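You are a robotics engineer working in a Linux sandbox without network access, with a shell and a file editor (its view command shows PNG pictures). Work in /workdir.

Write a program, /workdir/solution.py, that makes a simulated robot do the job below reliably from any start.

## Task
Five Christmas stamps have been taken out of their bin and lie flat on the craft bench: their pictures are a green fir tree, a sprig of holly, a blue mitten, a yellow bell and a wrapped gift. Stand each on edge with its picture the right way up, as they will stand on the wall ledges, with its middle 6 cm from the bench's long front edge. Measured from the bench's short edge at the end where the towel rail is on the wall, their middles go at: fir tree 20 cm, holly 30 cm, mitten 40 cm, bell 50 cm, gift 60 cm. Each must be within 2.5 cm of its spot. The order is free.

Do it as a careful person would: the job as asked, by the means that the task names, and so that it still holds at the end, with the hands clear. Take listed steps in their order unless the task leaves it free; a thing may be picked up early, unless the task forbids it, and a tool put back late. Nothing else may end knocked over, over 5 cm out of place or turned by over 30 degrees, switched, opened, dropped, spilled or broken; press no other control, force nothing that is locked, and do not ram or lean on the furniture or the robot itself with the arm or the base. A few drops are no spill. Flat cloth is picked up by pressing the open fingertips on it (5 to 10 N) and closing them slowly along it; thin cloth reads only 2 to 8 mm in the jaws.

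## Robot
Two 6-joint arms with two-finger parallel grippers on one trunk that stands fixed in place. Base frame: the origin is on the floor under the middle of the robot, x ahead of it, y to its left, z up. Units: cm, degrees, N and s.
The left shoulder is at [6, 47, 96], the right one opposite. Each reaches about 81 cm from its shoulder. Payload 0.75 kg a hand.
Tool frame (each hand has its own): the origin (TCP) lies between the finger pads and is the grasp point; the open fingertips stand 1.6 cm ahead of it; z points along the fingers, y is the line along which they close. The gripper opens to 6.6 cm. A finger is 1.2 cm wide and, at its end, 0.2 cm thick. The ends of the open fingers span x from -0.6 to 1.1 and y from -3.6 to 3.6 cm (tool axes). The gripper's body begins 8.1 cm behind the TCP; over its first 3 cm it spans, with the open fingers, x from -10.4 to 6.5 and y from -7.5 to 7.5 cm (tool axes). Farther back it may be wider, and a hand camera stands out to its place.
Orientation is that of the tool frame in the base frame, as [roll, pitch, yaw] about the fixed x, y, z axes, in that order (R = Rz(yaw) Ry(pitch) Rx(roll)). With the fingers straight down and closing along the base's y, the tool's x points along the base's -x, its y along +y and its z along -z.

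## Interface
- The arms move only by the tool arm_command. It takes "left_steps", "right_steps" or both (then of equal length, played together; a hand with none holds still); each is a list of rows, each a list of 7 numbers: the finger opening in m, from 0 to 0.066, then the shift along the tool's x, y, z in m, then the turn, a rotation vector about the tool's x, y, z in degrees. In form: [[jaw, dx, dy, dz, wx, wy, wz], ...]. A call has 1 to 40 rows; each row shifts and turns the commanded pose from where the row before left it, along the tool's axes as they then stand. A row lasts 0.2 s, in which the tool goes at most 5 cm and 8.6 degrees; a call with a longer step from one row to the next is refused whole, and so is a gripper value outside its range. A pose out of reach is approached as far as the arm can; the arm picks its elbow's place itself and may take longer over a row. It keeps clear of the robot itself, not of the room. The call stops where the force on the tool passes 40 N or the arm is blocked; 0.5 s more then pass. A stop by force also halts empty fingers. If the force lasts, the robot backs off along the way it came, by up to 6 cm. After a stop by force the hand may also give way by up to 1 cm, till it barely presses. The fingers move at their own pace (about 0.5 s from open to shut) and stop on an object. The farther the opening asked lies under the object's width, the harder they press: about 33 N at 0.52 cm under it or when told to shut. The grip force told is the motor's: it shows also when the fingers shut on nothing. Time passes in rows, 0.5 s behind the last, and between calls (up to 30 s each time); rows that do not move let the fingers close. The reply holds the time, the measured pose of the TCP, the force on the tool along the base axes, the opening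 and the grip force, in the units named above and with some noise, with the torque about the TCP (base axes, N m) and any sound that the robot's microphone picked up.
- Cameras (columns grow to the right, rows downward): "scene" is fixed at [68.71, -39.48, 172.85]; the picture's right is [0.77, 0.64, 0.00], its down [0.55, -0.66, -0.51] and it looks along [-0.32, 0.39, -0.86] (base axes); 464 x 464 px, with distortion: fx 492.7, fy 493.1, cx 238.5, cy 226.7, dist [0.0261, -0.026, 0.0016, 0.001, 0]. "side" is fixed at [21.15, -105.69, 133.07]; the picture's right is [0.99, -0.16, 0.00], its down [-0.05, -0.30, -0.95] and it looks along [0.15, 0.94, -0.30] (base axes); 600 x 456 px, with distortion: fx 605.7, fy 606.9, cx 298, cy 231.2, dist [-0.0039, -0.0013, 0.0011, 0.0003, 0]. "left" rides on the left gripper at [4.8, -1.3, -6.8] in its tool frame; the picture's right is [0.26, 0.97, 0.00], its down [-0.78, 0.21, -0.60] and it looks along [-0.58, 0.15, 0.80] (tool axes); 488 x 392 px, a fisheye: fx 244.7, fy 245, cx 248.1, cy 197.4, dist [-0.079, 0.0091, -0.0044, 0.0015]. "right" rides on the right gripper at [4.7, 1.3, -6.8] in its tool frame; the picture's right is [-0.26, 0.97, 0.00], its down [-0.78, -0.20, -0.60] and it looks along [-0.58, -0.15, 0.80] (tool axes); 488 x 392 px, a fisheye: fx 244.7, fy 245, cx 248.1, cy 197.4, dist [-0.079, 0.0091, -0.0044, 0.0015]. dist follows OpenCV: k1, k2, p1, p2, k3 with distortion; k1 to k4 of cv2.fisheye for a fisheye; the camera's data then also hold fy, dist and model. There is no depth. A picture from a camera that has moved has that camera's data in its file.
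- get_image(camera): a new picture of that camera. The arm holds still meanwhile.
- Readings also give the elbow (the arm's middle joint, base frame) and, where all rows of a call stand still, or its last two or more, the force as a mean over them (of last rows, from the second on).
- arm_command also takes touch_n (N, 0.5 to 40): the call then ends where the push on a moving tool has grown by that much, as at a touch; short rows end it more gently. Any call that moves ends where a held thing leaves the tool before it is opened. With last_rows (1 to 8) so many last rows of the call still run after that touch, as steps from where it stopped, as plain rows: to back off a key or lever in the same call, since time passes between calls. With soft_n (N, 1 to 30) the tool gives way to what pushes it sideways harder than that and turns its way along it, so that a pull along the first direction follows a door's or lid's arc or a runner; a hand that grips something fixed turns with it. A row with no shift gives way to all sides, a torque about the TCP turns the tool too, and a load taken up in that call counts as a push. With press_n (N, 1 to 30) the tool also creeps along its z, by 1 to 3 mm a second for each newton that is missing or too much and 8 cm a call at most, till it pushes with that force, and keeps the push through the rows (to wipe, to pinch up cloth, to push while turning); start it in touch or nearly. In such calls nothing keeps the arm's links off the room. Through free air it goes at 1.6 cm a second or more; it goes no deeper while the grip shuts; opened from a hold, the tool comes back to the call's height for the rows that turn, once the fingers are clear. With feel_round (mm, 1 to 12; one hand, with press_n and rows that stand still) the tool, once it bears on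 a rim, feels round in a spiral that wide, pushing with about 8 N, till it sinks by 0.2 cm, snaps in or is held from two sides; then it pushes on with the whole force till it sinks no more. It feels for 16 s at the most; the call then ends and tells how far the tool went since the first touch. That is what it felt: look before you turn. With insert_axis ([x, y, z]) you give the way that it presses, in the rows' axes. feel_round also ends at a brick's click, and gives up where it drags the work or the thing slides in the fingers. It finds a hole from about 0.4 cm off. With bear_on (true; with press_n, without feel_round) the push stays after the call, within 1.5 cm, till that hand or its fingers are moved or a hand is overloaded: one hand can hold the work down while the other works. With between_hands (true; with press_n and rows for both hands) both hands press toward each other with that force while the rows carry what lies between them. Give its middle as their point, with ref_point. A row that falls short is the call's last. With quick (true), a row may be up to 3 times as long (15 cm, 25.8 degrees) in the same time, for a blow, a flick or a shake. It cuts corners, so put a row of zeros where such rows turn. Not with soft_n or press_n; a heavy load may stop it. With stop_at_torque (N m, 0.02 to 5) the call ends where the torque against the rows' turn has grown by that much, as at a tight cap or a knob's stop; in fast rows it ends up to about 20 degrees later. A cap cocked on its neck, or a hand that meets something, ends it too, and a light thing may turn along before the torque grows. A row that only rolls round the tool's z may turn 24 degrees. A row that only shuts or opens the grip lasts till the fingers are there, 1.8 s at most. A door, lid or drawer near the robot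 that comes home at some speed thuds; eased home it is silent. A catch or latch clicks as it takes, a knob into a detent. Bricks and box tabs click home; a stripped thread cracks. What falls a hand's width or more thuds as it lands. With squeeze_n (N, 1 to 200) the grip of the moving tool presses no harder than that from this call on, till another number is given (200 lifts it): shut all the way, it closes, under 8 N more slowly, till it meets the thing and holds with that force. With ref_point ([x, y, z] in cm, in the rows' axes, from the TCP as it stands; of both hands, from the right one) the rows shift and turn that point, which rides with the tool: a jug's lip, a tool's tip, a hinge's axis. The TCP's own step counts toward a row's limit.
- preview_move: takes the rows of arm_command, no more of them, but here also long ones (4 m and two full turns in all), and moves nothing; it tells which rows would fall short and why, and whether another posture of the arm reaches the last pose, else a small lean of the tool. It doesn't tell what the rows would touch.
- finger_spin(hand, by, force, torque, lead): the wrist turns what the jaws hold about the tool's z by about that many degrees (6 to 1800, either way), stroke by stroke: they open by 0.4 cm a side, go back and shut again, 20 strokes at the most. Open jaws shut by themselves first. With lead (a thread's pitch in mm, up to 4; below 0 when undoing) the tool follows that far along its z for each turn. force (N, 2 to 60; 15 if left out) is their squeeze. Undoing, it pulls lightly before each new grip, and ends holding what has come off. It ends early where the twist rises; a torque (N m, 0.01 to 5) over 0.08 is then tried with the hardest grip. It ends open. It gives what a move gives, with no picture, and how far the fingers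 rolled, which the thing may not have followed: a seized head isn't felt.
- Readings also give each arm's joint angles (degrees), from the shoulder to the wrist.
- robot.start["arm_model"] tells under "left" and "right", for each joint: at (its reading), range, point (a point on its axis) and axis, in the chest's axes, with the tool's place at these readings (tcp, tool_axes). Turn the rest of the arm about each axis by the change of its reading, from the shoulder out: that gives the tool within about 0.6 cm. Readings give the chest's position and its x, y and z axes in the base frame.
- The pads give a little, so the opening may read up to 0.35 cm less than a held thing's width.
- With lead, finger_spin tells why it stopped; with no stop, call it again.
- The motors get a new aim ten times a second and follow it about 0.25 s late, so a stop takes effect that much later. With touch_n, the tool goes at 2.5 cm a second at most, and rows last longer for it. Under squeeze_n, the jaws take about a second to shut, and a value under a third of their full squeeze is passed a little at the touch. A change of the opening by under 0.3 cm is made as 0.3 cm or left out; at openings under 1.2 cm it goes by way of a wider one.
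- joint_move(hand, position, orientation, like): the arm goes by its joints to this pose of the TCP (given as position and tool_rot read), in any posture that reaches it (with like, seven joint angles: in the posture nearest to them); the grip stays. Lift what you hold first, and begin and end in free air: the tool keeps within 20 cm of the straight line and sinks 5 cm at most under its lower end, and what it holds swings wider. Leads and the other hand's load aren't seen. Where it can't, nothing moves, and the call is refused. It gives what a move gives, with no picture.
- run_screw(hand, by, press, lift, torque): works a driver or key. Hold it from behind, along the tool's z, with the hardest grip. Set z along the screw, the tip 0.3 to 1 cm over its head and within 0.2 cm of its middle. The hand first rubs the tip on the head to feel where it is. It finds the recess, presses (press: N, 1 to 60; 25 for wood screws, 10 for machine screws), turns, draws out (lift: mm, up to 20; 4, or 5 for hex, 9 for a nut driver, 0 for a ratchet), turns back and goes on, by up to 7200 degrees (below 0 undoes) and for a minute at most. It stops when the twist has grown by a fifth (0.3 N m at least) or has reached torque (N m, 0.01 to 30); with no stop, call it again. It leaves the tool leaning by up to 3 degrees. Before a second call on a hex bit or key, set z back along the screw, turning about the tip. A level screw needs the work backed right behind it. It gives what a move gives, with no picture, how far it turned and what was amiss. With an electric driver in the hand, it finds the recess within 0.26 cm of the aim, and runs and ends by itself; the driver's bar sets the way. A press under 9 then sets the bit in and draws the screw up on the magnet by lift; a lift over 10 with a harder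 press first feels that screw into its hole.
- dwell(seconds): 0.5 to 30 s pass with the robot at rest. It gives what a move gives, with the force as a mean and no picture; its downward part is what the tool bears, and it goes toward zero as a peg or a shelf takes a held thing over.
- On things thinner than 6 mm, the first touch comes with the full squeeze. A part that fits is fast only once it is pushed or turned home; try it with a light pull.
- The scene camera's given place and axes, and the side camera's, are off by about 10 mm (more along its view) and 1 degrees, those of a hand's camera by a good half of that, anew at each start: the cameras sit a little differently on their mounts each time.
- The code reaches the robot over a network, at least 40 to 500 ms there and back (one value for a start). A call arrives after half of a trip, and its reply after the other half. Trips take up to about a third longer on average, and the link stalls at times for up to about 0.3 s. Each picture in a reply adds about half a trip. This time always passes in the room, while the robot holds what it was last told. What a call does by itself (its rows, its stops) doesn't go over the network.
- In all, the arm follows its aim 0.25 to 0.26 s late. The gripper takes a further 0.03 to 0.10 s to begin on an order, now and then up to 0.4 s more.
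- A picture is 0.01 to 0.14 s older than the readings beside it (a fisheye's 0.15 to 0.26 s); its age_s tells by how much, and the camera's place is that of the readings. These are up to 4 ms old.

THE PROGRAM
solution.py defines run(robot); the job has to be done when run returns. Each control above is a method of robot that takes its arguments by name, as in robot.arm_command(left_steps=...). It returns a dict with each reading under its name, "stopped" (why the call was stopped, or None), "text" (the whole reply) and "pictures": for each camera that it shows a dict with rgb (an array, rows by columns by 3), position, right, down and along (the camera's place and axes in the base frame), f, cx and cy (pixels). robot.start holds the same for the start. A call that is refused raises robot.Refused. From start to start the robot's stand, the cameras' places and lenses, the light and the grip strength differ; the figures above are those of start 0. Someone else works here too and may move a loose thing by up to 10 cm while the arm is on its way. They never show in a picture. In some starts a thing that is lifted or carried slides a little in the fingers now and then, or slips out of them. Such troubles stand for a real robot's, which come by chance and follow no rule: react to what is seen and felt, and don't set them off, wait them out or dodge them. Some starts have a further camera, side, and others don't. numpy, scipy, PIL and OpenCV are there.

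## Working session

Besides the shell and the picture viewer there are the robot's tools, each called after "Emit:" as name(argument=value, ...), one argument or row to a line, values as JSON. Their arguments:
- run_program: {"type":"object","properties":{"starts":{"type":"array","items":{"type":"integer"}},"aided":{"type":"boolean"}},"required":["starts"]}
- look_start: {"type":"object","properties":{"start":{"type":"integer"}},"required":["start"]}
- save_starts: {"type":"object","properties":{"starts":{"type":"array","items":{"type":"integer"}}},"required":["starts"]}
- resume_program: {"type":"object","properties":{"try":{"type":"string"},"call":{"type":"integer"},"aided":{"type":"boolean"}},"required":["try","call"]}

Start 0 reads:
t: 0.0
left_position: [33.27, 71.08, 102.15]
left_tool_rot: [-178.7, -1.6, -179.9]
left_contact_force: [0.7, -0.3, -1.5]
left_moment: [-0.02, 0.01, 0.02]
left_gripper_width: 6.6
left_finger_force: 0.1
left_joint angles: [-41.5, 2.6, 0.0, 94.3, -0.1, 85.2, -41.4]
left_elbow: [11.51, 51.79, 125.72]
right_position: [26.98, -10.49, 109.32]
right_tool_rot: [-179.5, -0.5, -180.0]
right_contact_force: [0.4, 0.7, 0.5]
right_moment: [0.02, -0.03, 0.0]
right_gripper_width: 6.6
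right_finger_force: 0.0
right_joint angles: [60.0, 13.7, 0.0, 65.6, 0.2, 101.4, 59.9]
right_elbow: [12.39, -35.8, 123.71]
chest position: [0.0, -0.0, 96.0]
chest axes: [[1.0, -0.0003, 0.0], [0.0003, 1.0, 0.0], [0.0, 0.0, 1.0]]
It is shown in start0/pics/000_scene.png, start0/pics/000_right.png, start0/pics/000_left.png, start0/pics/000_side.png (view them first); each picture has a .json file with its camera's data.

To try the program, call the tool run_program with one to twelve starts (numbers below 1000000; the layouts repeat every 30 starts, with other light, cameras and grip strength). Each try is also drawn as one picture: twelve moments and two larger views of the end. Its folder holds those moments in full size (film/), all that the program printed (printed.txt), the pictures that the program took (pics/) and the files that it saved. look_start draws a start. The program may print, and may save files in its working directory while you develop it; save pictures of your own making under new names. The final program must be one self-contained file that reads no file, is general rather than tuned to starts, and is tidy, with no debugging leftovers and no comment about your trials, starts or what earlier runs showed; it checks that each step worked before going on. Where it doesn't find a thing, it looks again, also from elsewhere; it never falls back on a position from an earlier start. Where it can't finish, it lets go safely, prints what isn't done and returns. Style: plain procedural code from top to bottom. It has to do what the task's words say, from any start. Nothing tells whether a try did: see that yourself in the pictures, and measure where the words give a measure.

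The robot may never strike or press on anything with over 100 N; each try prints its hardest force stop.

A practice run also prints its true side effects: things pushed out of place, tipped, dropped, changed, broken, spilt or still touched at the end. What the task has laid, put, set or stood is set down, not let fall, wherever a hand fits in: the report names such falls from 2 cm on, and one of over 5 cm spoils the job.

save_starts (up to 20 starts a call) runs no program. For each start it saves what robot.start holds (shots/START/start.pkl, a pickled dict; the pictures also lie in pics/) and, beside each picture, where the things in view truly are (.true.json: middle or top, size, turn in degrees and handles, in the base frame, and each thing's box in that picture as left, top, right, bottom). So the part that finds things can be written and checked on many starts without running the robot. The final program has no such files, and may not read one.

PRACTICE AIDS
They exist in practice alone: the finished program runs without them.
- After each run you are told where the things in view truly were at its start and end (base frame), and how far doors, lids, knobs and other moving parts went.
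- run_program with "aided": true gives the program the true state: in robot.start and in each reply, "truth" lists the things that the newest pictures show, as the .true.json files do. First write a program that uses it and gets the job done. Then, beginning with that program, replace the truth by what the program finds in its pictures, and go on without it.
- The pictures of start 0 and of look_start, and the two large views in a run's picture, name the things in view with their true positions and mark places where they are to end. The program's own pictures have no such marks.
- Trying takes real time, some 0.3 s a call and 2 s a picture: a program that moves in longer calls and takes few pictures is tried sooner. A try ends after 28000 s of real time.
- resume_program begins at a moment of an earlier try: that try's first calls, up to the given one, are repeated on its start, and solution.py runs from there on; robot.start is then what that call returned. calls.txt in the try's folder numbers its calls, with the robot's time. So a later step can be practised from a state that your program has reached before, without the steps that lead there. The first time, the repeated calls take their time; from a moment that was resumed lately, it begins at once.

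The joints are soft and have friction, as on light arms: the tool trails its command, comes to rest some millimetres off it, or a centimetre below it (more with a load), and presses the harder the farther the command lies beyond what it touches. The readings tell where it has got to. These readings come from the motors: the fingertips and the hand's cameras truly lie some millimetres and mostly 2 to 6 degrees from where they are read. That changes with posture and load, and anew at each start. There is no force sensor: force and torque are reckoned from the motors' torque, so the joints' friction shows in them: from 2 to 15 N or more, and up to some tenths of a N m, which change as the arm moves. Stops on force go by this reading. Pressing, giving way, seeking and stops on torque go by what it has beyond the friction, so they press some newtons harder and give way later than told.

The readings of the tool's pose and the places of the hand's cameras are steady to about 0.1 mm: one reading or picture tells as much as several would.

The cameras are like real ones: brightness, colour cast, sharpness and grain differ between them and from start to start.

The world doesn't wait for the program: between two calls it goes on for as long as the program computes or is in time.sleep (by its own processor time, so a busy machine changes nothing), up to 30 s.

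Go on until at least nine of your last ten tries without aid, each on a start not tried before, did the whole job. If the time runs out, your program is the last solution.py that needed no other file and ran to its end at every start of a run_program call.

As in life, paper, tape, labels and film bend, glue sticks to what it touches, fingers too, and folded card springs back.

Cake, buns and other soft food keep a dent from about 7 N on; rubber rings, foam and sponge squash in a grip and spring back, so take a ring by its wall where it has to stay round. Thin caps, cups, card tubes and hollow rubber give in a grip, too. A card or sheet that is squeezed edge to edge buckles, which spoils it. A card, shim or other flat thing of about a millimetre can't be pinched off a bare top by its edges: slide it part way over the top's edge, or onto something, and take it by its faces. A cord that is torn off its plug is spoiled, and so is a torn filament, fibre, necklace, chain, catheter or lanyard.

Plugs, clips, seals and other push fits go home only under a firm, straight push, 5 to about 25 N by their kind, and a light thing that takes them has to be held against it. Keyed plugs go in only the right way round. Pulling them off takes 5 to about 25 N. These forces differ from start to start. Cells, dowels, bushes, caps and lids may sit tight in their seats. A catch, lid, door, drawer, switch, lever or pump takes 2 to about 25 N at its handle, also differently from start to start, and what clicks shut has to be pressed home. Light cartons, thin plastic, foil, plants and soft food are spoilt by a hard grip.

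```bash
cd /workdir && ls -laR . | head -50 && cat start0/pics/*.json && nproc && free -g && python3 -V
```

```text
.:
total 16
drwxr-xr-x  4 agent agent 4096 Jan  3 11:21 .
drwxr-xr-x 22 root  root  4096 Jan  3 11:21 ..
drwxr-xr-x  2 agent agent 4096 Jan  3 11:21 pics
drwxr-xr-x  3 agent agent 4096 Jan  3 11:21 start0

./pics:
total 8
drwxr-xr-x 2 agent agent 4096 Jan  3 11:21 .
drwxr-xr-x 4 agent agent 4096 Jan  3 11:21 ..

./start0:
total 12
drwxr-xr-x 3 agent agent 4096 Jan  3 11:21 .
drwxr-xr-x 4 agent agent 4096 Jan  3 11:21 ..
drwxr-xr-x 2 agent agent 4096 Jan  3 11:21 pics

./start0/pics:
total 1220
drwxr-xr-x 2 agent agent   4096 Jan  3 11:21 .
drwxr-xr-x 3 agent agent   4096 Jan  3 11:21 ..
-rw-r--r-- 1 agent agent    268 Jan  1  1970 000_left.json
-rw-r--r-- 1 agent agent 209984 Jan  1  1970 000_left.png
-rw-r--r-- 1 agent agent    274 Jan  1  1970 000_right.json
-rw-r--r-- 1 agent agent 250509 Jan  1  1970 000_right.png
-rw-r--r-- 1 agent agent    267 Jan  1  1970 000_scene.json
-rw-r--r-- 1 agent agent 342375 Jan  1  1970 000_scene.png
-rw-r--r-- 1 agent agent    276 Jan  1  1970 000_side.json
-rw-r--r-- 1 agent agent 411833 Jan  1  1970 000_side.png
{"position": [28.6, 69.99, 109.1], "right": [-0.2576, 0.9661, -0.0146], "down": [0.7911, 0.2196, 0.5708], "along": [0.5547, 0.1354, -0.821], "f": 244.7, "cx": 248.1, "cy": 197.4, "fy": 245.0, "dist": [-0.079, 0.0091, -0.0044, 0.0015], "model": "fisheye", "age_s": 0.2}{"position": [22.37, -9.13, 116.17], "right": [0.2552, 0.9668, -0.0107], "down": [0.7809, -0.1996, 0.5919], "along": [0.5701, -0.1594, -0.8059], "f": 244.7, "cx": 248.1, "cy": 197.4, "fy": 245.0, "dist": [-0.079, 0.0091, -0.0044, 0.0015], "model": "fisheye", "age_s": 0.232}{"position": [68.71, -39.48, 172.85], "right": [0.77, 0.6381, 0.0], "down":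 [0.5507, -0.6646, -0.505], "along": [-0.3222, 0.3888, -0.8631], "f": 492.7, "cx": 238.5, "cy": 226.7, "fy": 493.1, "dist": [0.0261, -0.026, 0.0016, 0.001, 0], "model": "radial", "age_s": 0.1}{"position": [21.15, -105.69, 133.07], "right": [0.9879, -0.1554, 0.0], "down": [-0.0474, -0.3011, -0.9524], "along": [0.148, 0.9409, -0.3048], "f": 605.7, "cx": 298.0, "cy": 231.2, "fy": 606.9, "dist": [-0.0039, -0.0013, 0.0011, 0.0003, 0], "model": "radial", "age_s": 0.088}2
               total        used        free      shared  buff/cache   available
Mem:               3           0           3           0           0           3
Swap:              0           0           0
Python 3.13.15
```

View /workdir/start0/pics/000_scene.png

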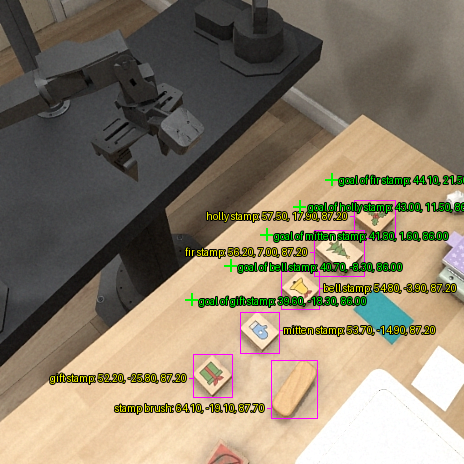

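View /workdir/start0/pics/000_right.png

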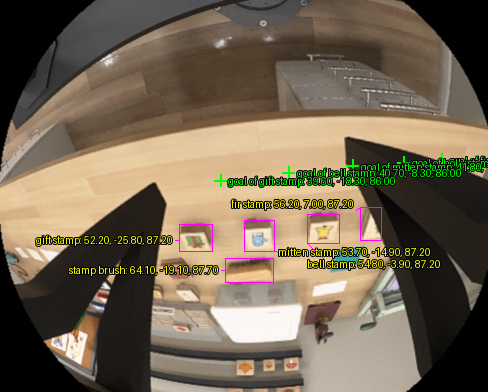

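View /workdir/start0/pics/000_left.png

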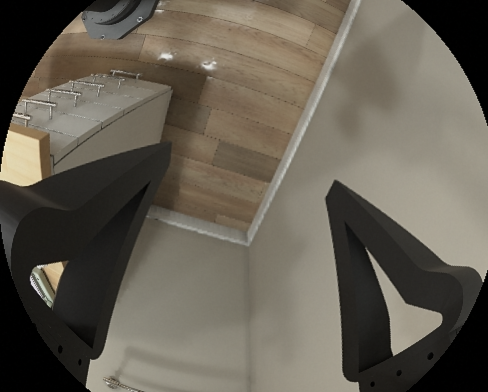

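View /workdir/start0/pics/000_side.png

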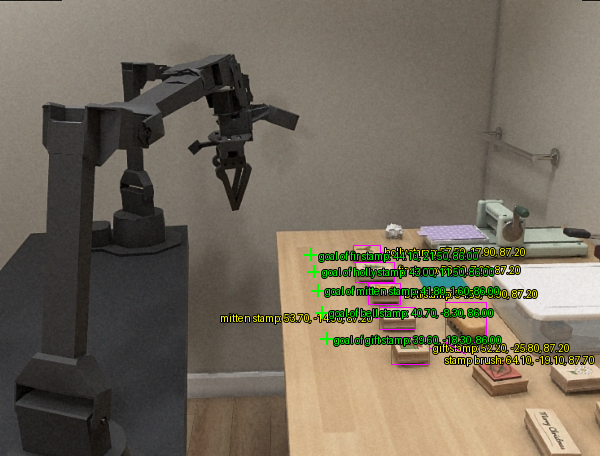

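Emit:
save_starts(
  starts=[0,1,2,3,4,5,6,7,8,9,10,11,12,13,14,15,16,17,18,19],
)

```text
shots/0: start.pkl, pics/000_scene.true.json, pics/000_right.true.json, pics/000_left.true.json, pics/000_side.true.json
shots/1: start.pkl, pics/000_scene.true.json, pics/000_right.true.json, pics/000_left.true.json, pics/000_side.true.json
shots/2: start.pkl, pics/000_scene.true.json, pics/000_right.true.json, pics/000_left.true.json, pics/000_side.true.json
shots/3: start.pkl, pics/000_scene.true.json, pics/000_right.true.json, pics/000_left.true.json, pics/000_side.true.json
shots/4: start.pkl, pics/000_scene.true.json, pics/000_right.true.json, pics/000_left.true.json, pics/000_side.true.json
shots/5: start.pkl, pics/000_scene.true.json, pics/000_right.true.json, pics/000_left.true.json, pics/000_side.true.json
shots/6: start.pkl, pics/000_scene.true.json, pics/000_right.true.json, pics/000_left.true.json, pics/000_side.true.json
shots/7: start.pkl, pics/000_scene.true.json, pics/000_right.true.json, pics/000_left.true.json, pics/000_side.true.json
shots/8: start.pkl, pics/000_scene.true.json, pics/000_right.true.json, pics/000_left.true.json, pics/000_side.true.json
shots/9: start.pkl, pics/000_scene.true.json, pics/000_right.true.json, pics/000_left.true.json, pics/000_side.true.json
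shots/10: start.pkl, pics/000_scene.true.json, pics/000_right.true.json, pics/000_left.true.json, pics/000_side.true.json
shots/11: start.pkl, pics/000_scene.true.json, pics/000_right.true.json, pics/000_left.true.json, pics/000_side.true.json
shots/12: start.pkl, pics/000_scene.true.json, pics/000_right.true.json, pics/000_left.true.json, pics/000_side.true.json
shots/13: start.pkl, pics/000_scene.true.json, pics/000_right.true.json, pics/000_left.true.json, pics/000_side.true.json
shots/14: start.pkl, pics/000_scene.true.json, pics/000_right.true.json, pics/000_left.true.json, pics/000_side.true.json
shots/15: start.pkl, pics/000_scene.true.json, pics/000_right.true.json, pics/000_left.true.json, pics/000_side.true.json
shots/16: start.pkl, pics/000_scene.true.json, pics/000_right.true.json, pics/000_left.true.json, pics/000_side.true.json
shots/17: start.pkl, pics/000_scene.true.json, pics/000_right.true.json, pics/000_left.true.json, pics/000_side.true.json
shots/18: start.pkl, pics/000_scene.true.json, pics/000_right.true.json, pics/000_left.true.json, pics/000_side.true.json
shots/19: start.pkl, pics/000_scene.true.json, pics/000_right.true.json, pics/000_left.true.json, pics/000_side.true.json
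```

```bash
cd /workdir && ls -R shots/0 && cat shots/0/pics/000_scene.true.json && echo && cat shots/0/pics/000_side.true.json && echo && cat shots/0/pics/000_right.true.json && python3 -c "
import pickle,pprint
d=pickle.load(open('shots/0/start.pkl','rb'))
for k,v in d.items():
    if k=='pictures':
        for c,p in v.items(): print(c,{a:(b.shape if hasattr(b,'shape') else b) for a,b in p.items()})
    else: print(k,':',v)
"; python3 -c "import cv2,scipy,numpy;print(cv2.__version__,scipy.__version__,numpy.__version__)"; pip list 2>/dev/null
```

```text
shots/0:
pics
start.pkl

shots/0/pics:
000_left.json
000_left.png
000_left.true.json
000_right.json
000_right.png
000_right.true.json
000_scene.json
000_scene.png
000_scene.true.json
000_side.json
000_side.png
000_side.true.json
{"time_s": 0.0, "things": [{"name": "fir stamp", "centre": [56.2, 7.0, 87.2], "size": [5.6, 2.4, 7.2], "yaw": -97.0, "tilt": 90, "foot_top_z": [86.0, 88.4], "box": [314, 230, 364, 276]}, {"name": "holly stamp", "centre": [57.5, 17.9, 87.2], "size": [5.8, 2.4, 5.4], "yaw": -97.0, "tilt": 90, "foot_top_z": [86.0, 88.4], "box": [354, 200, 395, 238]}, {"name": "mitten stamp", "centre": [53.7, -14.9, 87.2], "size": [4.4, 2.4, 5.4], "yaw": -97.0, "tilt": 90, "foot_top_z": [86.0, 88.4], "box": [240, 312, 279, 353]}, {"name": "bell stamp", "centre": [54.8, -3.9, 87.2], "size": [4.8, 2.4, 5.0], "yaw": -97.0, "tilt": 90, "foot_top_z": [86.0, 88.4], "box": [281, 271, 319, 309]}, {"name": "gift stamp", "centre": [52.2, -25.8, 87.2], "size": [4.6, 2.4, 4.8], "yaw": -97.0, "tilt": 90, "foot_top_z": [86.0, 88.4], "box": [193, 354, 232, 397]}, {"name": "stamp brush", "centre": [64.1, -19.1, 87.7], "size": [9.5, 3.6, 3.4], "yaw": -89.0, "tilt": 0, "foot_top_z": [86.0, 89.4], "box": [271, 360, 317, 418]}]}
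{"time_s": 0.0, "things": [{"name": "fir stamp", "centre": [56.2, 7.0, 87.2], "size": [5.6, 2.4, 7.2], "yaw": -97.0, "tilt": 90, "foot_top_z": [86.0, 88.4], "box": [355, 262, 394, 282]}, {"name": "holly stamp", "centre": [57.5, 17.9, 87.2], "size": [5.8, 2.4, 5.4], "yaw": -97.0, "tilt": 90, "foot_top_z": [86.0, 88.4], "box": [353, 245, 380, 262]}, {"name": "mitten stamp", "centre": [53.7, -14.9, 87.2], "size": [4.4, 2.4, 5.4], "yaw": -97.0, "tilt": 90, "foot_top_z": [86.0, 88.4], "box": [379, 307, 415, 329]}, {"name": "bell stamp", "centre": [54.8, -3.9, 87.2], "size": [4.8, 2.4, 5.0], "yaw": -97.0, "tilt": 90, "foot_top_z": [86.0, 88.4], "box": [368, 283, 400, 304]}, {"name": "gift stamp", "centre": [52.2, -25.8, 87.2], "size": [4.6, 2.4, 4.8], "yaw": -97.0, "tilt": 90, "foot_top_z": [86.0, 88.4], "box": [391, 337, 429, 364]}, {"name": "stamp brush", "centre": [64.1, -19.1, 87.7], "size": [9.5, 3.6, 3.4], "yaw": -89.0, "tilt": 0, "foot_top_z": [86.0, 89.4], "box": [445, 302, 486, 342]}]}
{"time_s": 0.0, "things": [{"name": "fir stamp", "centre": [56.2, 7.0, 87.2], "size": [5.6, 2.4, 7.2], "yaw": -97.0, "tilt": 90, "foot_top_z": [86.0, 88.4], "box": [360, 207, 381, 240]}, {"name": "holly stamp", "centre": [57.5, 17.9, 87.2], "size": [5.8, 2.4, 5.4], "yaw": -97.0, "tilt": 90, "foot_top_z": [86.0, 88.4]}, {"name": "mitten stamp", "centre": [53.7, -14.9, 87.2], "size": [4.4, 2.4, 5.4], "yaw": -97.0, "tilt": 90, "foot_top_z": [86.0, 88.4], "box": [244, 220, 274, 251]}, {"name": "bell stamp", "centre": [54.8, -3.9, 87.2], "size": [4.8, 2.4, 5.0], "yaw": -97.0, "tilt": 90, "foot_top_z": [86.0, 88.4], "box": [307, 214, 339, 243]}, {"name": "gift stamp", "centre": [52.2, -25.8, 87.2], "size": [4.6, 2.4, 4.8], "yaw": -97.0, "tilt": 90, "foot_top_z": [86.0, 88.4], "box": [179, 224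, 212, 251]}, {"name": "stamp brush", "centre": [64.1, -19.1, 87.7], "size": [9.5, 3.6, 3.4], "yaw": -89.0, "tilt": 0, "foot_top_z": [86.0, 89.4], "box": [225, 258, 273, 282]}]}stopped : None
text : t: 0.0
left_position: [33.27, 71.08, 102.15]
left_tool_rot: [-178.7, -1.6, -179.9]
left_contact_force: [0.7, -0.3, -1.5]
left_moment: [-0.02, 0.01, 0.02]
left_gripper_width: 6.6
left_finger_force: 0.1
left_joint angles: [-41.5, 2.6, 0.0, 94.3, -0.1, 85.2, -41.4]
left_elbow: [11.51, 51.79, 125.72]
right_position: [26.98, -10.49, 109.32]
right_tool_rot: [-179.5, -0.5, -180.0]
right_contact_force: [0.4, 0.7, 0.5]
right_moment: [0.02, -0.03, 0.0]
right_gripper_width: 6.6
right_finger_force: 0.0
right_joint angles: [60.0, 13.7, 0.0, 65.6, 0.2, 101.4, 59.9]
right_elbow: [12.39, -35.8, 123.71]
chest position: [0.0, -0.0, 96.0]
chest axes: [[1.0, -0.0003, 0.0], [0.0003, 1.0, 0.0], [0.0, 0.0, 1.0]]
t : 0.0
left_position : [33.27, 71.08, 102.15]
left_tool_rot : [-178.7, -1.6, -179.9]
left_contact_force : [0.7, -0.3, -1.5]
left_moment : [-0.02, 0.01, 0.02]
left_gripper_width : 6.6
left_finger_force : 0.1
left_joint angles : [-41.5, 2.6, 0.0, 94.3, -0.1, 85.2, -41.4]
left_elbow : [11.51, 51.79, 125.72]
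right_position : [26.98, -10.49, 109.32]
right_tool_rot : [-179.5, -0.5, -180.0]
right_contact_force : [0.4, 0.7, 0.5]
right_moment : [0.02, -0.03, 0.0]
right_gripper_width : 6.6
right_finger_force : 0.0
right_joint angles : [60.0, 13.7, 0.0, 65.6, 0.2, 101.4, 59.9]
right_elbow : [12.39, -35.8, 123.71]
chest position : [0.0, -0.0, 96.0]
chest axes : [[1.0, -0.0003, 0.0], [0.0003, 1.0, 0.0], [0.0, 0.0, 1.0]]
scene {'position': (3,), 'right': (3,), 'down': (3,), 'along': (3,), 'f': 492.7, 'cx': 238.5, 'cy': 226.7, 'fy': 493.1, 'dist': (5,), 'model': 'radial', 'age_s': 0.1, 'rgb': (464, 464, 3)}
right {'position': (3,), 'right': (3,), 'down': (3,), 'along': (3,), 'f': 244.7, 'cx': 248.1, 'cy': 197.4, 'fy': 245.0, 'dist': (4,), 'model': 'fisheye', 'age_s': 0.232, 'rgb': (392, 488, 3)}
left {'position': (3,), 'right': (3,), 'down': (3,), 'along': (3,), 'f': 244.7, 'cx': 248.1, 'cy': 197.4, 'fy': 245.0, 'dist': (4,), 'model': 'fisheye', 'age_s': 0.2, 'rgb': (392, 488, 3)}
side {'position': (3,), 'right': (3,), 'down': (3,), 'along': (3,), 'f': 605.7, 'cx': 298.0, 'cy': 231.2, 'fy': 606.9, 'dist': (5,), 'model': 'radial', 'age_s': 0.088, 'rgb': (456, 600, 3)}
arm_model : {'left': {'at': [-41.45, 2.57, 0.01, 94.31, -0.08, 85.19, -41.39], 'range': [[-175.0, 175.0], [-104.0, 70.0], [0.0, 0.0], [2.0, 178.0], [-175.0, 175.0], [-105.0, 126.0], [-175.0, 175.0]], 'point': [[6.0, 47.0, -4.8], [6.0, 47.0, 0.0], [6.0, 47.0, 0.0], [11.47, 51.83, 29.7], [26.35, 64.97, 27.31], [33.79, 71.55, 26.11], [33.5, 71.31, 15.64]], 'axis': [[0.0, 0.0, -1.0], [-0.662, 0.7495, 0.0], [0.0, 0.0, 0.0], [-0.662, 0.7495, 0.0], [-0.7441, -0.6572, 0.1198], [-0.6619, 0.7496, 0.0013], [0.0279, 0.0229, 0.9994]], 'slides': [False, False, False, False, False, False, False], 'tcp': [33.24, 71.09, 6.15], 'tool_axes':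 [[-0.9996, -0.0014, 0.0271], [-0.002, 0.9997, -0.0228], [-0.0271, -0.0229, -0.9994]]}, 'right': {'at': [60.01, 13.71, 0.0, 65.62, 0.2, 101.4, 59.94], 'range': [[-175.0, 175.0], [-104.0, 70.0], [0.0, 0.0], [2.0, 178.0], [-175.0, 175.0], [-105.0, 126.0], [-175.0, 175.0]], 'point': [[6.0, -47.0, -4.81], [6.0, -47.0, 0.0], [6.0, -47.0, 0.0], [12.45, -35.83, 27.73], [22.27, -18.81, 31.44], [27.18, -10.3, 33.29], [27.09, -10.39, 22.81]], 'axis': [[0.0, 0.0, 1.0], [-0.8661, 0.4999, 0.0], [0.0, 0.0, 0.0], [-0.8661, 0.4999, 0.0], [0.4912, 0.8511, 0.1852], [-0.8664, 0.4993, 0.0035], [-0.0094, -0.0093, -0.9999]], 'slides': [False, False, False, False, False, False, False], 'tcp': [27.0, -10.48, 13.32], 'tool_axes': [[-1.0, -0.0011, 0.0086], [-0.0012, 1.0, -0.0093], [-0.0086, -0.0093, -0.9999]]}}
4.12.0 1.16.1 2.3.5
```

Emit:
save_starts(
  starts=[20,21,22,23,24,25,26,27,28,29,30,31,32,33,34,35,36,37,38,39],
)

```text
shots/20: start.pkl, pics/000_scene.true.json, pics/000_right.true.json, pics/000_left.true.json, pics/000_side.true.json
shots/21: start.pkl, pics/000_scene.true.json, pics/000_right.true.json, pics/000_left.true.json, pics/000_side.true.json
shots/22: start.pkl, pics/000_scene.true.json, pics/000_right.true.json, pics/000_left.true.json, pics/000_side.true.json
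shots/23: start.pkl, pics/000_scene.true.json, pics/000_right.true.json, pics/000_left.true.json, pics/000_side.true.json
shots/24: start.pkl, pics/000_scene.true.json, pics/000_right.true.json, pics/000_left.true.json, pics/000_side.true.json
shots/25: start.pkl, pics/000_scene.true.json, pics/000_right.true.json, pics/000_left.true.json, pics/000_side.true.json
shots/26: start.pkl, pics/000_scene.true.json, pics/000_right.true.json, pics/000_left.true.json, pics/000_side.true.json
shots/27: start.pkl, pics/000_scene.true.json, pics/000_right.true.json, pics/000_left.true.json, pics/000_side.true.json
shots/28: start.pkl, pics/000_scene.true.json, pics/000_right.true.json, pics/000_left.true.json, pics/000_side.true.json
shots/29: start.pkl, pics/000_scene.true.json, pics/000_right.true.json, pics/000_left.true.json, pics/000_side.true.json
shots/30: start.pkl, pics/000_scene.true.json, pics/000_right.true.json, pics/000_left.true.json, pics/000_side.true.json
shots/31: start.pkl, pics/000_scene.true.json, pics/000_right.true.json, pics/000_left.true.json, pics/000_side.true.json
shots/32: start.pkl, pics/000_scene.true.json, pics/000_right.true.json, pics/000_left.true.json, pics/000_side.true.json
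shots/33: start.pkl, pics/000_scene.true.json, pics/000_right.true.json, pics/000_left.true.json, pics/000_side.true.json
shots/34: start.pkl, pics/000_scene.true.json, pics/000_right.true.json, pics/000_left.true.json, pics/000_side.true.json
shots/35: start.pkl, pics/000_scene.true.json, pics/000_right.true.json, pics/000_left.true.json, pics/000_side.true.json
shots/36: start.pkl, pics/000_scene.true.json, pics/000_right.true.json, pics/000_left.true.json, pics/000_side.true.json
shots/37: start.pkl, pics/000_scene.true.json, pics/000_right.true.json, pics/000_left.true.json, pics/000_side.true.json
shots/38: start.pkl, pics/000_scene.true.json, pics/000_right.true.json, pics/000_left.true.json, pics/000_side.true.json
shots/39: start.pkl, pics/000_scene.true.json, pics/000_right.true.json, pics/000_left.true.json, pics/000_side.true.json
```

```bash
cd /workdir && mkdir -p dev view && cat > dev/summ.py <<'E'
import pickle,json,numpy as np
from PIL import Image, ImageDraw
for s in range(40):
    d=pickle.load(open(f'shots/{s}/start.pkl','rb'))
    T={}
    for c in d['pictures']:
        for t in json.load(open(f'shots/{s}/pics/000_{c}.true.json'))['things']:
            T[t['name']]=t
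    print(s,list(d['pictures']),d['right_position'],d['left_position'],d['chest position'], d['pictures']['scene']['position'])
    for n,t in T.items(): print('    ',n,t['centre'],t['size'],t['yaw'],t['tilt'])
for k in range(4):
    im=Image.new('RGB',(464*4,464*3))
    for i in range(12):
        s=k*12+i
        if s>=40: break
        d=pickle.load(open(f'shots/{s}/start.pkl','rb'))
        p=Image.fromarray(d['pictures']['scene']['rgb'])
        ImageDraw.Draw(p).text((5,5),str(s),fill=(255,0,0))
        im.paste(p,((i%4)*464,(i//4)*464))
    im.save(f'view/scenes{k}.png')
E
python3 dev/summ.py
```

```text
0 ['scene', 'right', 'left', 'side'] [26.98, -10.49, 109.32] [33.27, 71.08, 102.15] [0.0, -0.0, 96.0] [ 68.71 -39.48 172.85]
     fir stamp [56.2, 7.0, 87.2] [5.6, 2.4, 7.2] -97.0 90
     holly stamp [57.5, 17.9, 87.2] [5.8, 2.4, 5.4] -97.0 90
     mitten stamp [53.7, -14.9, 87.2] [4.4, 2.4, 5.4] -97.0 90
     bell stamp [54.8, -3.9, 87.2] [4.8, 2.4, 5.0] -97.0 90
     gift stamp [52.2, -25.8, 87.2] [4.6, 2.4, 4.8] -97.0 90
     stamp brush [64.1, -19.1, 87.7] [9.5, 3.6, 3.4] -89.0 0
1 ['scene', 'right', 'left', 'side'] [36.46, -20.46, 103.46] [27.2, 10.25, 107.63] [0.02, -0.01, 95.99] [ 68.61 -39.72 156.08]
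     fir stamp [40.1, 4.3, 87.2] [5.6, 2.4, 7.2] -91.0 90
     holly stamp [40.3, 15.3, 87.2] [5.8, 2.4, 5.4] -91.0 90
     mitten stamp [40.0, -17.7, 87.2] [4.4, 2.4, 5.4] -91.0 90
     bell stamp [39.9, -6.7, 87.2] [4.8, 2.4, 5.0] -91.0 90
     gift stamp [39.6, -28.7, 87.2] [4.6, 2.4, 4.8] -91.0 90
     stamp brush [50.8, -20.8, 87.7] [9.5, 3.6, 3.4] -83.0 0
     leaf stamp [50.6, -36.8, 87.2] [5.6, 5.6, 2.4] -81.0 180
     small card [67.0, -1.4, 86.1] [8.9, 6.4, 0.2] -88.0 0
     button stamp [64.8, -24.4, 87.6] [3.6, 2.4, 3.6] 7.0 90
     thanks stamp [66.3, -15.9, 87.6] [8.4, 2.4, 3.4] 2.0 90
     daisy stamp [61.6, -37.9, 87.2] [4.4, 2.4, 6.2] -86.0 90
     crumpled paper [49.8, 30.1, 87.8] [5.0, 4.6, 3.6] -91.0 0
     greeting stamp [51.5, -50.8, 87.2] [8.8, 2.4, 3.4] -95.0 90
     bin lid [73.8, -20.5, 93.2] [31.8, 20.8, 1.2] -1.0 0Traceback (most recent call last):
  File "/workdir/dev/summ.py", line 10, in <module>
    for n,t in T.items(): print('    ',n,t['centre'],t['size'],t['yaw'],t['tilt'])
                                                     ~^^^^^^^^
KeyError: 'size'
```

```bash
cd /workdir && cat > dev/summ.py <<'E'
import pickle,json,numpy as np
from PIL import Image, ImageDraw
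for s in range(40):
    d=pickle.load(open(f'shots/{s}/start.pkl','rb'))
    T={}
    for c in d['pictures']:
        for t in json.load(open(f'shots/{s}/pics/000_{c}.true.json'))['things']:
            T[t['name']]=t
    print(s,len(d['pictures']),d['right_position'],d['left_position'], d['pictures']['scene']['position'])
    print('    ',[(n.split()[0],t['centre'],t['yaw'],t['tilt']) for n,t in T.items() if n.split()[0] in 'fir holly mitten bell gift'.split()], len(T))
    if s in (1,):
        for n,t in T.items(): print(t)
for k in range(4):
    im=Image.new('RGB',(464*4,464*3))
    for i in range(12):
        s=k*12+i
        if s>=40: break
        d=pickle.load(open(f'shots/{s}/start.pkl','rb'))
        p=Image.fromarray(d['pictures']['scene']['rgb'])
        ImageDraw.Draw(p).text((5,5),str(s),fill=(255,0,0))
        im.paste(p,((i%4)*464,(i//4)*464))
    im.save(f'view/scenes{k}.png')
E
python3 dev/summ.py
```

```text
0 4 [26.98, -10.49, 109.32] [33.27, 71.08, 102.15] [ 68.71 -39.48 172.85]
     [('fir', [56.2, 7.0, 87.2], -97.0, 90), ('holly', [57.5, 17.9, 87.2], -97.0, 90), ('mitten', [53.7, -14.9, 87.2], -97.0, 90), ('bell', [54.8, -3.9, 87.2], -97.0, 90), ('gift', [52.2, -25.8, 87.2], -97.0, 90)] 6
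1 4 [36.46, -20.46, 103.46] [27.2, 10.25, 107.63] [ 68.61 -39.72 156.08]
     [('fir', [40.1, 4.3, 87.2], -91.0, 90), ('holly', [40.3, 15.3, 87.2], -91.0, 90), ('mitten', [40.0, -17.7, 87.2], -91.0, 90), ('bell', [39.9, -6.7, 87.2], -91.0, 90), ('gift', [39.6, -28.7, 87.2], -91.0, 90)] 15
{'name': 'fir stamp', 'centre': [40.1, 4.3, 87.2], 'size': [5.6, 2.4, 7.2], 'yaw': -91.0, 'tilt': 90, 'foot_top_z': [86.0, 88.4], 'box': [263, 281, 315, 310]}
{'name': 'holly stamp', 'centre': [40.3, 15.3, 87.2], 'size': [5.8, 2.4, 5.4], 'yaw': -91.0, 'tilt': 90, 'foot_top_z': [86.0, 88.4], 'box': [219, 270, 263, 296]}
{'name': 'mitten stamp', 'centre': [40.0, -17.7, 87.2], 'size': [4.4, 2.4, 5.4], 'yaw': -91.0, 'tilt': 90, 'foot_top_z': [86.0, 88.4], 'box': [384, 310, 428, 341]}
{'name': 'bell stamp', 'centre': [39.9, -6.7, 87.2], 'size': [4.8, 2.4, 5.0], 'yaw': -91.0, 'tilt': 90, 'foot_top_z': [86.0, 88.4], 'box': [322, 297, 365, 324]}
{'name': 'gift stamp', 'centre': [39.6, -28.7, 87.2], 'size': [4.6, 2.4, 4.8], 'yaw': -91.0, 'tilt': 90, 'foot_top_z': [86.0, 88.4], 'box': [455, 329, 502, 363]}
{'name': 'stamp brush', 'centre': [50.8, -20.8, 87.7], 'size': [9.5, 3.6, 3.4], 'yaw': -83.0, 'tilt': 0, 'foot_top_z': [86.0, 89.4], 'box': [425, 290, 488, 323]}
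{'name': 'leaf stamp', 'centre': [50.6, -36.8, 87.2], 'size': [5.6, 5.6, 2.4], 'yaw': -81.0, 'tilt': 180, 'foot_top_z': [86.0, 88.4]}
{'name': 'small card', 'centre': [67.0, -1.4, 86.1], 'size': [8.9, 6.4, 0.2], 'yaw': -88.0, 'tilt': 0, 'foot_top_z': [86.0, 86.2], 'box': [368, 261, 422, 277]}
{'name': 'button stamp', 'centre': [64.8, -24.4, 87.6], 'size': [3.6, 2.4, 3.6], 'yaw': 7.0, 'tilt': 90, 'foot_top_z': [86.4, 88.8], 'box': [494, 277, 521, 298]}
{'name': 'thanks stamp', 'centre': [66.3, -15.9, 87.6], 'size': [8.4, 2.4, 3.4], 'yaw': 2.0, 'tilt': 90, 'foot_top_z': [86.4, 88.8], 'box': [447, 264, 481, 289]}
{'name': 'daisy stamp', 'centre': [61.6, -37.9, 87.2], 'size': [4.4, 2.4, 6.2], 'yaw': -86.0, 'tilt': 90, 'foot_top_z': [86.0, 88.4], 'box': [599, 301, 604, 326]}
{'name': 'crumpled paper', 'centre': [49.8, 30.1, 87.8], 'size': [5.0, 4.6, 3.6], 'yaw': -91.0, 'tilt': 0, 'foot_top_z': [86.0, 89.6], 'box': [207, 246, 230, 265]}
{'name': 'greeting stamp', 'centre': [51.5, -50.8, 87.2], 'size': [8.8, 2.4, 3.4], 'yaw': -95.0, 'tilt': 90, 'foot_top_z': [86.0, 88.4]}
{'name': 'bin lid', 'centre': [73.8, -20.5, 93.2], 'size': [31.8, 20.8, 1.2], 'yaw': -1.0, 'tilt': 0, 'foot_top_z': [92.6, 93.8], 'box': [419, 217, 532, 275]}
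{'name': 'embossing plate', 'centre': [60.8, 20.1, 90.3], 'handles': [[53.9, 20.2, 90.1]], 'moves': 'turns', 'axis': [0.01, 1.0, 0.0], 'pivot': [67.4, 20.1, 90.4], 'now': -1.0, 'shut_open': [-1.0, 98.0], 'box': [254, 228, 327, 250]}
2 4 [36.41, -27.59, 106.35] [27.86, 8.25, 107.72] [ 79.94  12.29 155.44]
     [('fir', [44.2, 1.2, 87.2], -94.0, 90), ('holly', [45.1, 12.2, 87.2], -94.0, 90), ('mitten', [42.7, -20.7, 87.2], -94.0, 90), ('bell', [43.3, -9.7, 87.2], -94.0, 90), ('gift', [41.6, -31.7, 87.2], -94.0, 90)] 16
3 4 [35.91, -39.88, 111.29] [39.94, 60.02, 102.12] [-24.24 -19.29 180.9 ]
     [('fir', [44.8, -6.5, 87.2], -96.0, 90), ('holly', [46.0, 4.4, 87.2], -96.0, 90), ('mitten', [42.8, -28.5, 87.2], -96.0, 90), ('bell', [43.7, -17.5, 87.2], -96.0, 90), ('gift', [41.4, -39.4, 87.2], -96.0, 90)] 13
4 4 [33.73, -10.71, 103.35] [36.98, 19.66, 103.5] [ 84.42 -71.6  165.1 ]
     [('fir', [43.0, 14.6, 87.2], -86.0, 90), ('holly', [42.2, 25.6, 87.2], -86.0, 90), ('mitten', [44.8, -7.3, 87.2], -86.0, 90), ('bell', [43.7, 3.6, 87.2], -86.0, 90), ('gift', [45.3, -18.3, 87.2], -86.0, 90)] 15
5 4 [35.83, -21.45, 103.5] [35.11, 4.96, 103.3] [ 73.65 -52.34 148.34]
     [('fir', [43.5, 1.8, 87.2], -87.0, 90), ('holly', [43.1, 12.7, 87.2], -87.0, 90), ('mitten', [44.6, -20.2, 87.2], -87.0, 90), ('bell', [43.9, -9.2, 87.2], -87.0, 90), ('gift', [44.8, -31.2, 87.2], -87.0, 90)] 15
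6 4 [30.9, -28.3, 114.12] [28.97, 2.55, 107.7] [ 77.97  20.87 154.45]
     [('fir', [44.6, -2.9, 87.2], -92.0, 90), ('holly', [45.0, 8.1, 87.2], -92.0, 90), ('mitten', [44.1, -24.9, 87.2], -92.0, 90), ('bell', [44.2, -13.9, 87.2], -92.0, 90), ('gift', [43.5, -35.9, 87.2], -92.0, 90)] 12
7 4 [32.57, -13.92, 105.58] [33.62, 70.91, 108.91] [ 73.59 -45.1  159.28]
     [('fir', [45.6, 8.1, 87.2], -86.0, 90), ('holly', [45.0, 19.0, 87.2], -86.0, 90), ('mitten', [47.1, -13.9, 87.2], -86.0, 90), ('bell', [46.2, -2.9, 87.2], -86.0, 90), ('gift', [47.6, -24.9, 87.2], -86.0, 90)] 10
8 4 [27.75, -22.0, 114.1] [39.03, 62.16, 101.98] [-69.84 -37.92 177.3 ]
     [('fir', [45.3, -4.0, 87.2], -95.0, 90), ('holly', [46.4, 6.9, 87.2], -95.0, 90), ('mitten', [43.5, -25.9, 87.2], -95.0, 90), ('bell', [44.3, -15.0, 87.2], -95.0, 90), ('gift', [42.2, -36.9, 87.2], -95.0, 90)] 9
9 4 [35.84, -21.55, 103.52] [28.41, 5.82, 106.77] [ 34.5   59.86 141.81]
     [('fir', [44.6, 0.8, 87.2], -85.0, 90), ('holly', [43.8, 11.8, 87.2], -85.0, 90), ('mitten', [46.6, -21.1, 87.2], -85.0, 90), ('bell', [45.5, -10.1, 87.2], -85.0, 90), ('gift', [47.2, -32.1, 87.2], -85.0, 90)] 16
10 4 [37.05, -19.43, 103.48] [33.58, 11.44, 103.4] [ 76.3   36.36 150.27]
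     [('fir', [45.2, 8.8, 87.2], -92.0, 90), ('holly', [45.6, 19.8, 87.2], -92.0, 90), ('mitten', [44.6, -13.2, 87.2], -92.0, 90), ('bell', [44.7, -2.2, 87.2], -92.0, 90), ('gift', [43.9, -24.2, 87.2], -92.0, 90)] 16
11 4 [30.39, -18.23, 109.59] [33.52, 11.45, 103.41] [ 78.32  22.35 152.9 ]
     [('fir', [41.8, 5.7, 87.2], -87.0, 90), ('holly', [41.4, 16.7, 87.2], -87.0, 90), ('mitten', [43.0, -16.3, 87.2], -87.0, 90), ('bell', [42.3, -5.3, 87.2], -87.0, 90), ('gift', [43.2, -27.3, 87.2], -87.0, 90)] 15
12 4 [28.85, -20.66, 111.01] [28.02, 7.57, 106.42] [ 59.86  39.5  156.04]
     [('fir', [45.3, -0.4, 87.2], -89.0, 90), ('holly', [45.3, 10.6, 87.2], -89.0, 90), ('mitten', [45.8, -22.3, 87.2], -89.0, 90), ('bell', [45.4, -11.4, 87.2], -89.0, 90), ('gift', [45.7, -33.4, 87.2], -89.0, 90)] 12
13 4 [31.59, -16.07, 110.98] [26.18, 12.66, 110.12] [ 70.12  48.28 144.17]
     [('fir', [44.3, 8.5, 87.2], -94.0, 90), ('holly', [45.2, 19.4, 87.2], -94.0, 90), ('mitten', [42.9, -13.5, 87.2], -94.0, 90), ('bell', [43.5, -2.5, 87.2], -94.0, 90), ('gift', [41.9, -24.5, 87.2], -94.0, 90)] 13
14 4 [34.82, -23.16, 103.54] [28.83, 3.67, 108.93] [ 25.29  59.52 142.55]
     [('fir', [43.8, 1.1, 87.2], -90.0, 90), ('holly', [43.8, 12.1, 87.2], -90.0, 90), ('mitten', [44.0, -20.9, 87.2], -90.0, 90), ('bell', [43.7, -9.9, 87.2], -90.0, 90), ('gift', [43.7, -31.9, 87.2], -90.0, 90)] 16
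15 4 [32.92, -13.1, 103.43] [32.45, 14.21, 103.5] [ 70.93  45.2  149.54]
     [('fir', [46.5, 10.4, 87.2], -84.0, 90), ('holly', [45.4, 21.4, 87.2], -84.0, 90), ('mitten', [48.8, -11.4, 87.2], -84.0, 90), ('bell', [47.5, -0.5, 87.2], -84.0, 90), ('gift', [49.6, -22.4, 87.2], -84.0, 90)] 13
16 4 [27.75, -8.56, 110.03] [32.26, 14.74, 106.36] [ 82.88 -18.44 159.49]
     [('fir', [49.4, 11.2, 87.2], -87.0, 90), ('holly', [48.8, 22.2, 87.2], -87.0, 90), ('mitten', [50.8, -10.7, 87.2], -87.0, 90), ('bell', [49.9, 0.2, 87.2], -87.0, 90), ('gift', [51.1, -21.7, 87.2], -87.0, 90)] 11
17 4 [34.25, -24.06, 109.37] [34.72, 6.93, 103.35] [ 76.88 -45.09 149.56]
     [('fir', [46.2, 3.0, 87.2], -94.0, 90), ('holly', [47.2, 13.9, 87.2], -94.0, 90), ('mitten', [44.7, -19.0, 87.2], -94.0, 90), ('bell', [45.3, -8.0, 87.2], -94.0, 90), ('gift', [43.6, -29.9, 87.2], -94.0, 90)] 16
18 4 [33.13, -12.4, 103.43] [31.76, 15.77, 103.55] [ 81.08 -39.06 147.8 ]
     [('fir', [50.3, 9.5, 87.2], -97.0, 90), ('holly', [51.7, 20.4, 87.2], -97.0, 90), ('mitten', [47.7, -12.3, 87.2], -97.0, 90), ('bell', [48.8, -1.4, 87.2], -97.0, 90), ('gift', [46.1, -23.2, 87.2], -97.0, 90)] 16
19 4 [31.1, -16.88, 107.21] [27.81, 8.5, 107.38] [ 65.21 -49.12 153.58]
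     [('fir', [42.4, 6.7, 87.2], -86.0, 90), ('holly', [41.8, 17.7, 87.2], -86.0, 90), ('mitten', [44.0, -15.2, 87.2], -86.0, 90), ('bell', [43.1, -4.2, 87.2], -86.0, 90), ('gift', [44.4, -26.2, 87.2], -86.0, 90)] 14
20 4 [40.11, -30.33, 106.53] [28.69, 4.84, 108.14] [ 56.25  41.96 153.  ]
     [('fir', [44.4, -2.5, 87.2], -95.0, 90), ('holly', [45.4, 8.4, 87.2], -95.0, 90), ('mitten', [42.5, -24.5, 87.2], -95.0, 90), ('bell', [43.3, -13.5, 87.2], -95.0, 90), ('gift', [41.3, -35.4, 87.2], -95.0, 90)] 16
21 4 [31.71, -15.82, 103.48] [27.35, 9.64, 105.6] [ 79.71  34.32 147.61]
     [('fir', [44.0, 9.5, 87.2], -84.0, 90), ('holly', [42.8, 20.4, 87.2], -84.0, 90), ('mitten', [46.6, -12.4, 87.2], -84.0, 90), ('bell', [45.1, -1.4, 87.2], -84.0, 90), ('gift', [47.5, -23.3, 87.2], -84.0, 90)] 16
22 4 [30.67, -28.48, 114.38] [35.21, 4.36, 103.26] [-20.23 -37.8  160.46]
     [('fir', [42.5, -0.4, 87.2], -93.0, 90), ('holly', [43.1, 10.6, 87.2], -93.0, 90), ('mitten', [41.5, -22.4, 87.2], -93.0, 90), ('bell', [41.8, -11.4, 87.2], -93.0, 90), ('gift', [40.6, -33.3, 87.2], -93.0, 90)] 15
23 4 [33.44, -25.22, 109.74] [33.99, 10.0, 103.39] [ 82.06  22.97 148.01]
     [('fir', [41.7, 4.0, 87.2], -87.0, 90), ('holly', [41.3, 15.0, 87.2], -87.0, 90), ('mitten', [42.8, -18.0, 87.2], -87.0, 90), ('bell', [42.1, -7.0, 87.2], -87.0, 90), ('gift', [43.1, -29.0, 87.2], -87.0, 90)] 15
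24 4 [34.64, -23.44, 107.97] [34.4, 8.28, 103.35] [ 74.77 -34.13 159.75]
     [('fir', [43.7, 1.2, 87.2], -89.0, 90), ('holly', [43.5, 12.2, 87.2], -89.0, 90), ('mitten', [44.3, -20.8, 87.2], -89.0, 90), ('bell', [43.8, -9.8, 87.2], -89.0, 90), ('gift', [44.2, -31.8, 87.2], -89.0, 90)] 15
25 4 [34.62, -23.43, 103.56] [38.21, 64.1, 104.35] [-41.75 -36.26 149.95]
     [('fir', [45.4, -1.5, 87.2], -94.0, 90), ('holly', [46.2, 9.5, 87.2], -94.0, 90), ('mitten', [44.0, -23.5, 87.2], -94.0, 90), ('bell', [44.6, -12.5, 87.2], -94.0, 90), ('gift', [43.0, -34.4, 87.2], -94.0, 90)] 12
26 4 [35.41, -22.28, 105.56] [34.61, 7.55, 103.34] [ 77.15 -47.29 149.39]
     [('fir', [44.9, -0.4, 87.2], -94.0, 90), ('holly', [45.7, 10.6, 87.2], -94.0, 90), ('mitten', [43.5, -22.3, 87.2], -94.0, 90), ('bell', [44.1, -11.3, 87.2], -94.0, 90), ('gift', [42.5, -33.3, 87.2], -94.0, 90)] 15
27 4 [27.44, -9.44, 107.64] [34.34, 23.96, 106.73] [ 65.15 -45.23 151.93]
     [('fir', [48.2, 13.1, 87.2], -95.0, 90), ('holly', [49.3, 24.1, 87.2], -95.0, 90), ('mitten', [46.5, -8.8, 87.2], -95.0, 90), ('bell', [47.2, 2.2, 87.2], -95.0, 90), ('gift', [45.2, -19.8, 87.2], -95.0, 90)] 11
28 4 [30.42, -18.16, 111.25] [34.07, 9.8, 103.4] [ 59.16 -47.09 162.43]
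     [('fir', [44.9, 0.5, 87.2], -94.0, 90), ('holly', [45.8, 11.5, 87.2], -94.0, 90), ('mitten', [43.3, -21.4, 87.2], -94.0, 90), ('bell', [43.9, -10.5, 87.2], -94.0, 90), ('gift', [42.1, -32.4, 87.2], -94.0, 90)] 12
29 4 [31.69, -15.84, 103.43] [33.86, 10.54, 103.39] [ 87.13  -3.86 153.52]
     [('fir', [44.7, 3.7, 87.2], -89.0, 90), ('holly', [44.6, 14.7, 87.2], -89.0, 90), ('mitten', [45.2, -18.3, 87.2], -89.0, 90), ('bell', [44.8, -7.3, 87.2], -89.0, 90), ('gift', [45.1, -29.3, 87.2], -89.0, 90)] 15
30 4 [31.39, -16.3, 103.57] [33.32, 71.12, 104.81] [ 37.62  88.95 172.91]
     [('fir', [56.2, 7.0, 87.2], -97.0, 90), ('holly', [57.5, 17.9, 87.2], -97.0, 90), ('mitten', [53.7, -14.9, 87.2], -97.0, 90), ('bell', [54.8, -3.9, 87.2], -97.0, 90), ('gift', [52.2, -25.8, 87.2], -97.0, 90)] 9
31 4 [36.74, -19.98, 103.43] [28.49, 5.64, 109.42] [ 68.    22.5  159.61]
     [('fir', [40.1, 4.3, 87.2], -91.0, 90), ('holly', [40.3, 15.3, 87.2], -91.0, 90), ('mitten', [40.0, -17.7, 87.2], -91.0, 90), ('bell', [39.9, -6.7, 87.2], -91.0, 90), ('gift', [39.6, -28.7, 87.2], -91.0, 90)] 15
32 4 [30.71, -17.68, 111.74] [28.08, 7.52, 107.03] [ 81.78 -48.03 192.57]
     [('fir', [44.2, 1.2, 87.2], -94.0, 90), ('holly', [45.1, 12.2, 87.2], -94.0, 90), ('mitten', [42.7, -20.7, 87.2], -94.0, 90), ('bell', [43.3, -9.7, 87.2], -94.0, 90), ('gift', [41.6, -31.7, 87.2], -94.0, 90)] 11
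33 4 [32.65, -36.9, 114.92] [35.28, 3.56, 103.33] [-32.85 -38.56 148.07]
     [('fir', [44.8, -6.5, 87.2], -96.0, 90), ('holly', [46.0, 4.4, 87.2], -96.0, 90), ('mitten', [42.8, -28.5, 87.2], -96.0, 90), ('bell', [43.7, -17.5, 87.2], -96.0, 90), ('gift', [41.4, -39.4, 87.2], -96.0, 90)] 16
34 4 [27.52, -9.13, 107.8] [31.26, 16.75, 108.68] [ 48.18 -57.2  147.8 ]
     [('fir', [43.0, 14.6, 87.2], -86.0, 90), ('holly', [42.2, 25.6, 87.2], -86.0, 90), ('mitten', [44.8, -7.3, 87.2], -86.0, 90), ('bell', [43.7, 3.6, 87.2], -86.0, 90), ('gift', [45.3, -18.3, 87.2], -86.0, 90)] 14
35 4 [34.93, -22.98, 107.47] [34.2, 9.38, 103.4] [ 72.38  27.36 156.54]
     [('fir', [43.5, 1.8, 87.2], -87.0, 90), ('holly', [43.1, 12.7, 87.2], -87.0, 90), ('mitten', [44.6, -20.2, 87.2], -87.0, 90), ('bell', [43.9, -9.2, 87.2], -87.0, 90), ('gift', [44.8, -31.2, 87.2], -87.0, 90)] 15
36 4 [41.44, -37.23, 108.01] [38.91, 62.6, 102.14] [-28.4  -22.06 176.17]
     [('fir', [44.6, -2.9, 87.2], -92.0, 90), ('holly', [45.0, 8.1, 87.2], -92.0, 90), ('mitten', [44.1, -24.9, 87.2], -92.0, 90), ('bell', [44.2, -13.9, 87.2], -92.0, 90), ('gift', [43.5, -35.9, 87.2], -92.0, 90)] 16
37 4 [30.82, -17.46, 105.82] [34.08, 9.65, 103.44] [ 86.12  -7.35 155.56]
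     [('fir', [45.6, 8.1, 87.2], -86.0, 90), ('holly', [45.0, 19.0, 87.2], -86.0, 90), ('mitten', [47.1, -13.9, 87.2], -86.0, 90), ('bell', [46.2, -2.9, 87.2], -86.0, 90), ('gift', [47.6, -24.9, 87.2], -86.0, 90)] 12
38 4 [35.79, -32.82, 109.03] [35.39, 2.54, 103.33] [ 70.76 -41.3  161.53]
     [('fir', [45.3, -4.0, 87.2], -95.0, 90), ('holly', [46.4, 6.9, 87.2], -95.0, 90), ('mitten', [43.5, -25.9, 87.2], -95.0, 90), ('bell', [44.3, -15.0, 87.2], -95.0, 90), ('gift', [42.2, -36.9, 87.2], -95.0, 90)] 16
39 4 [29.75, -19.29, 111.18] [34.98, 5.45, 103.26] [ 87.24 -18.38 155.21]
     [('fir', [44.6, 0.9, 87.2], -85.0, 90), ('holly', [43.8, 11.8, 87.2], -85.0, 90), ('mitten', [46.6, -21.1, 87.2], -85.0, 90), ('bell', [45.5, -10.1, 87.2], -85.0, 90), ('gift', [47.2, -32.0, 87.2], -85.0, 90)] 13
```

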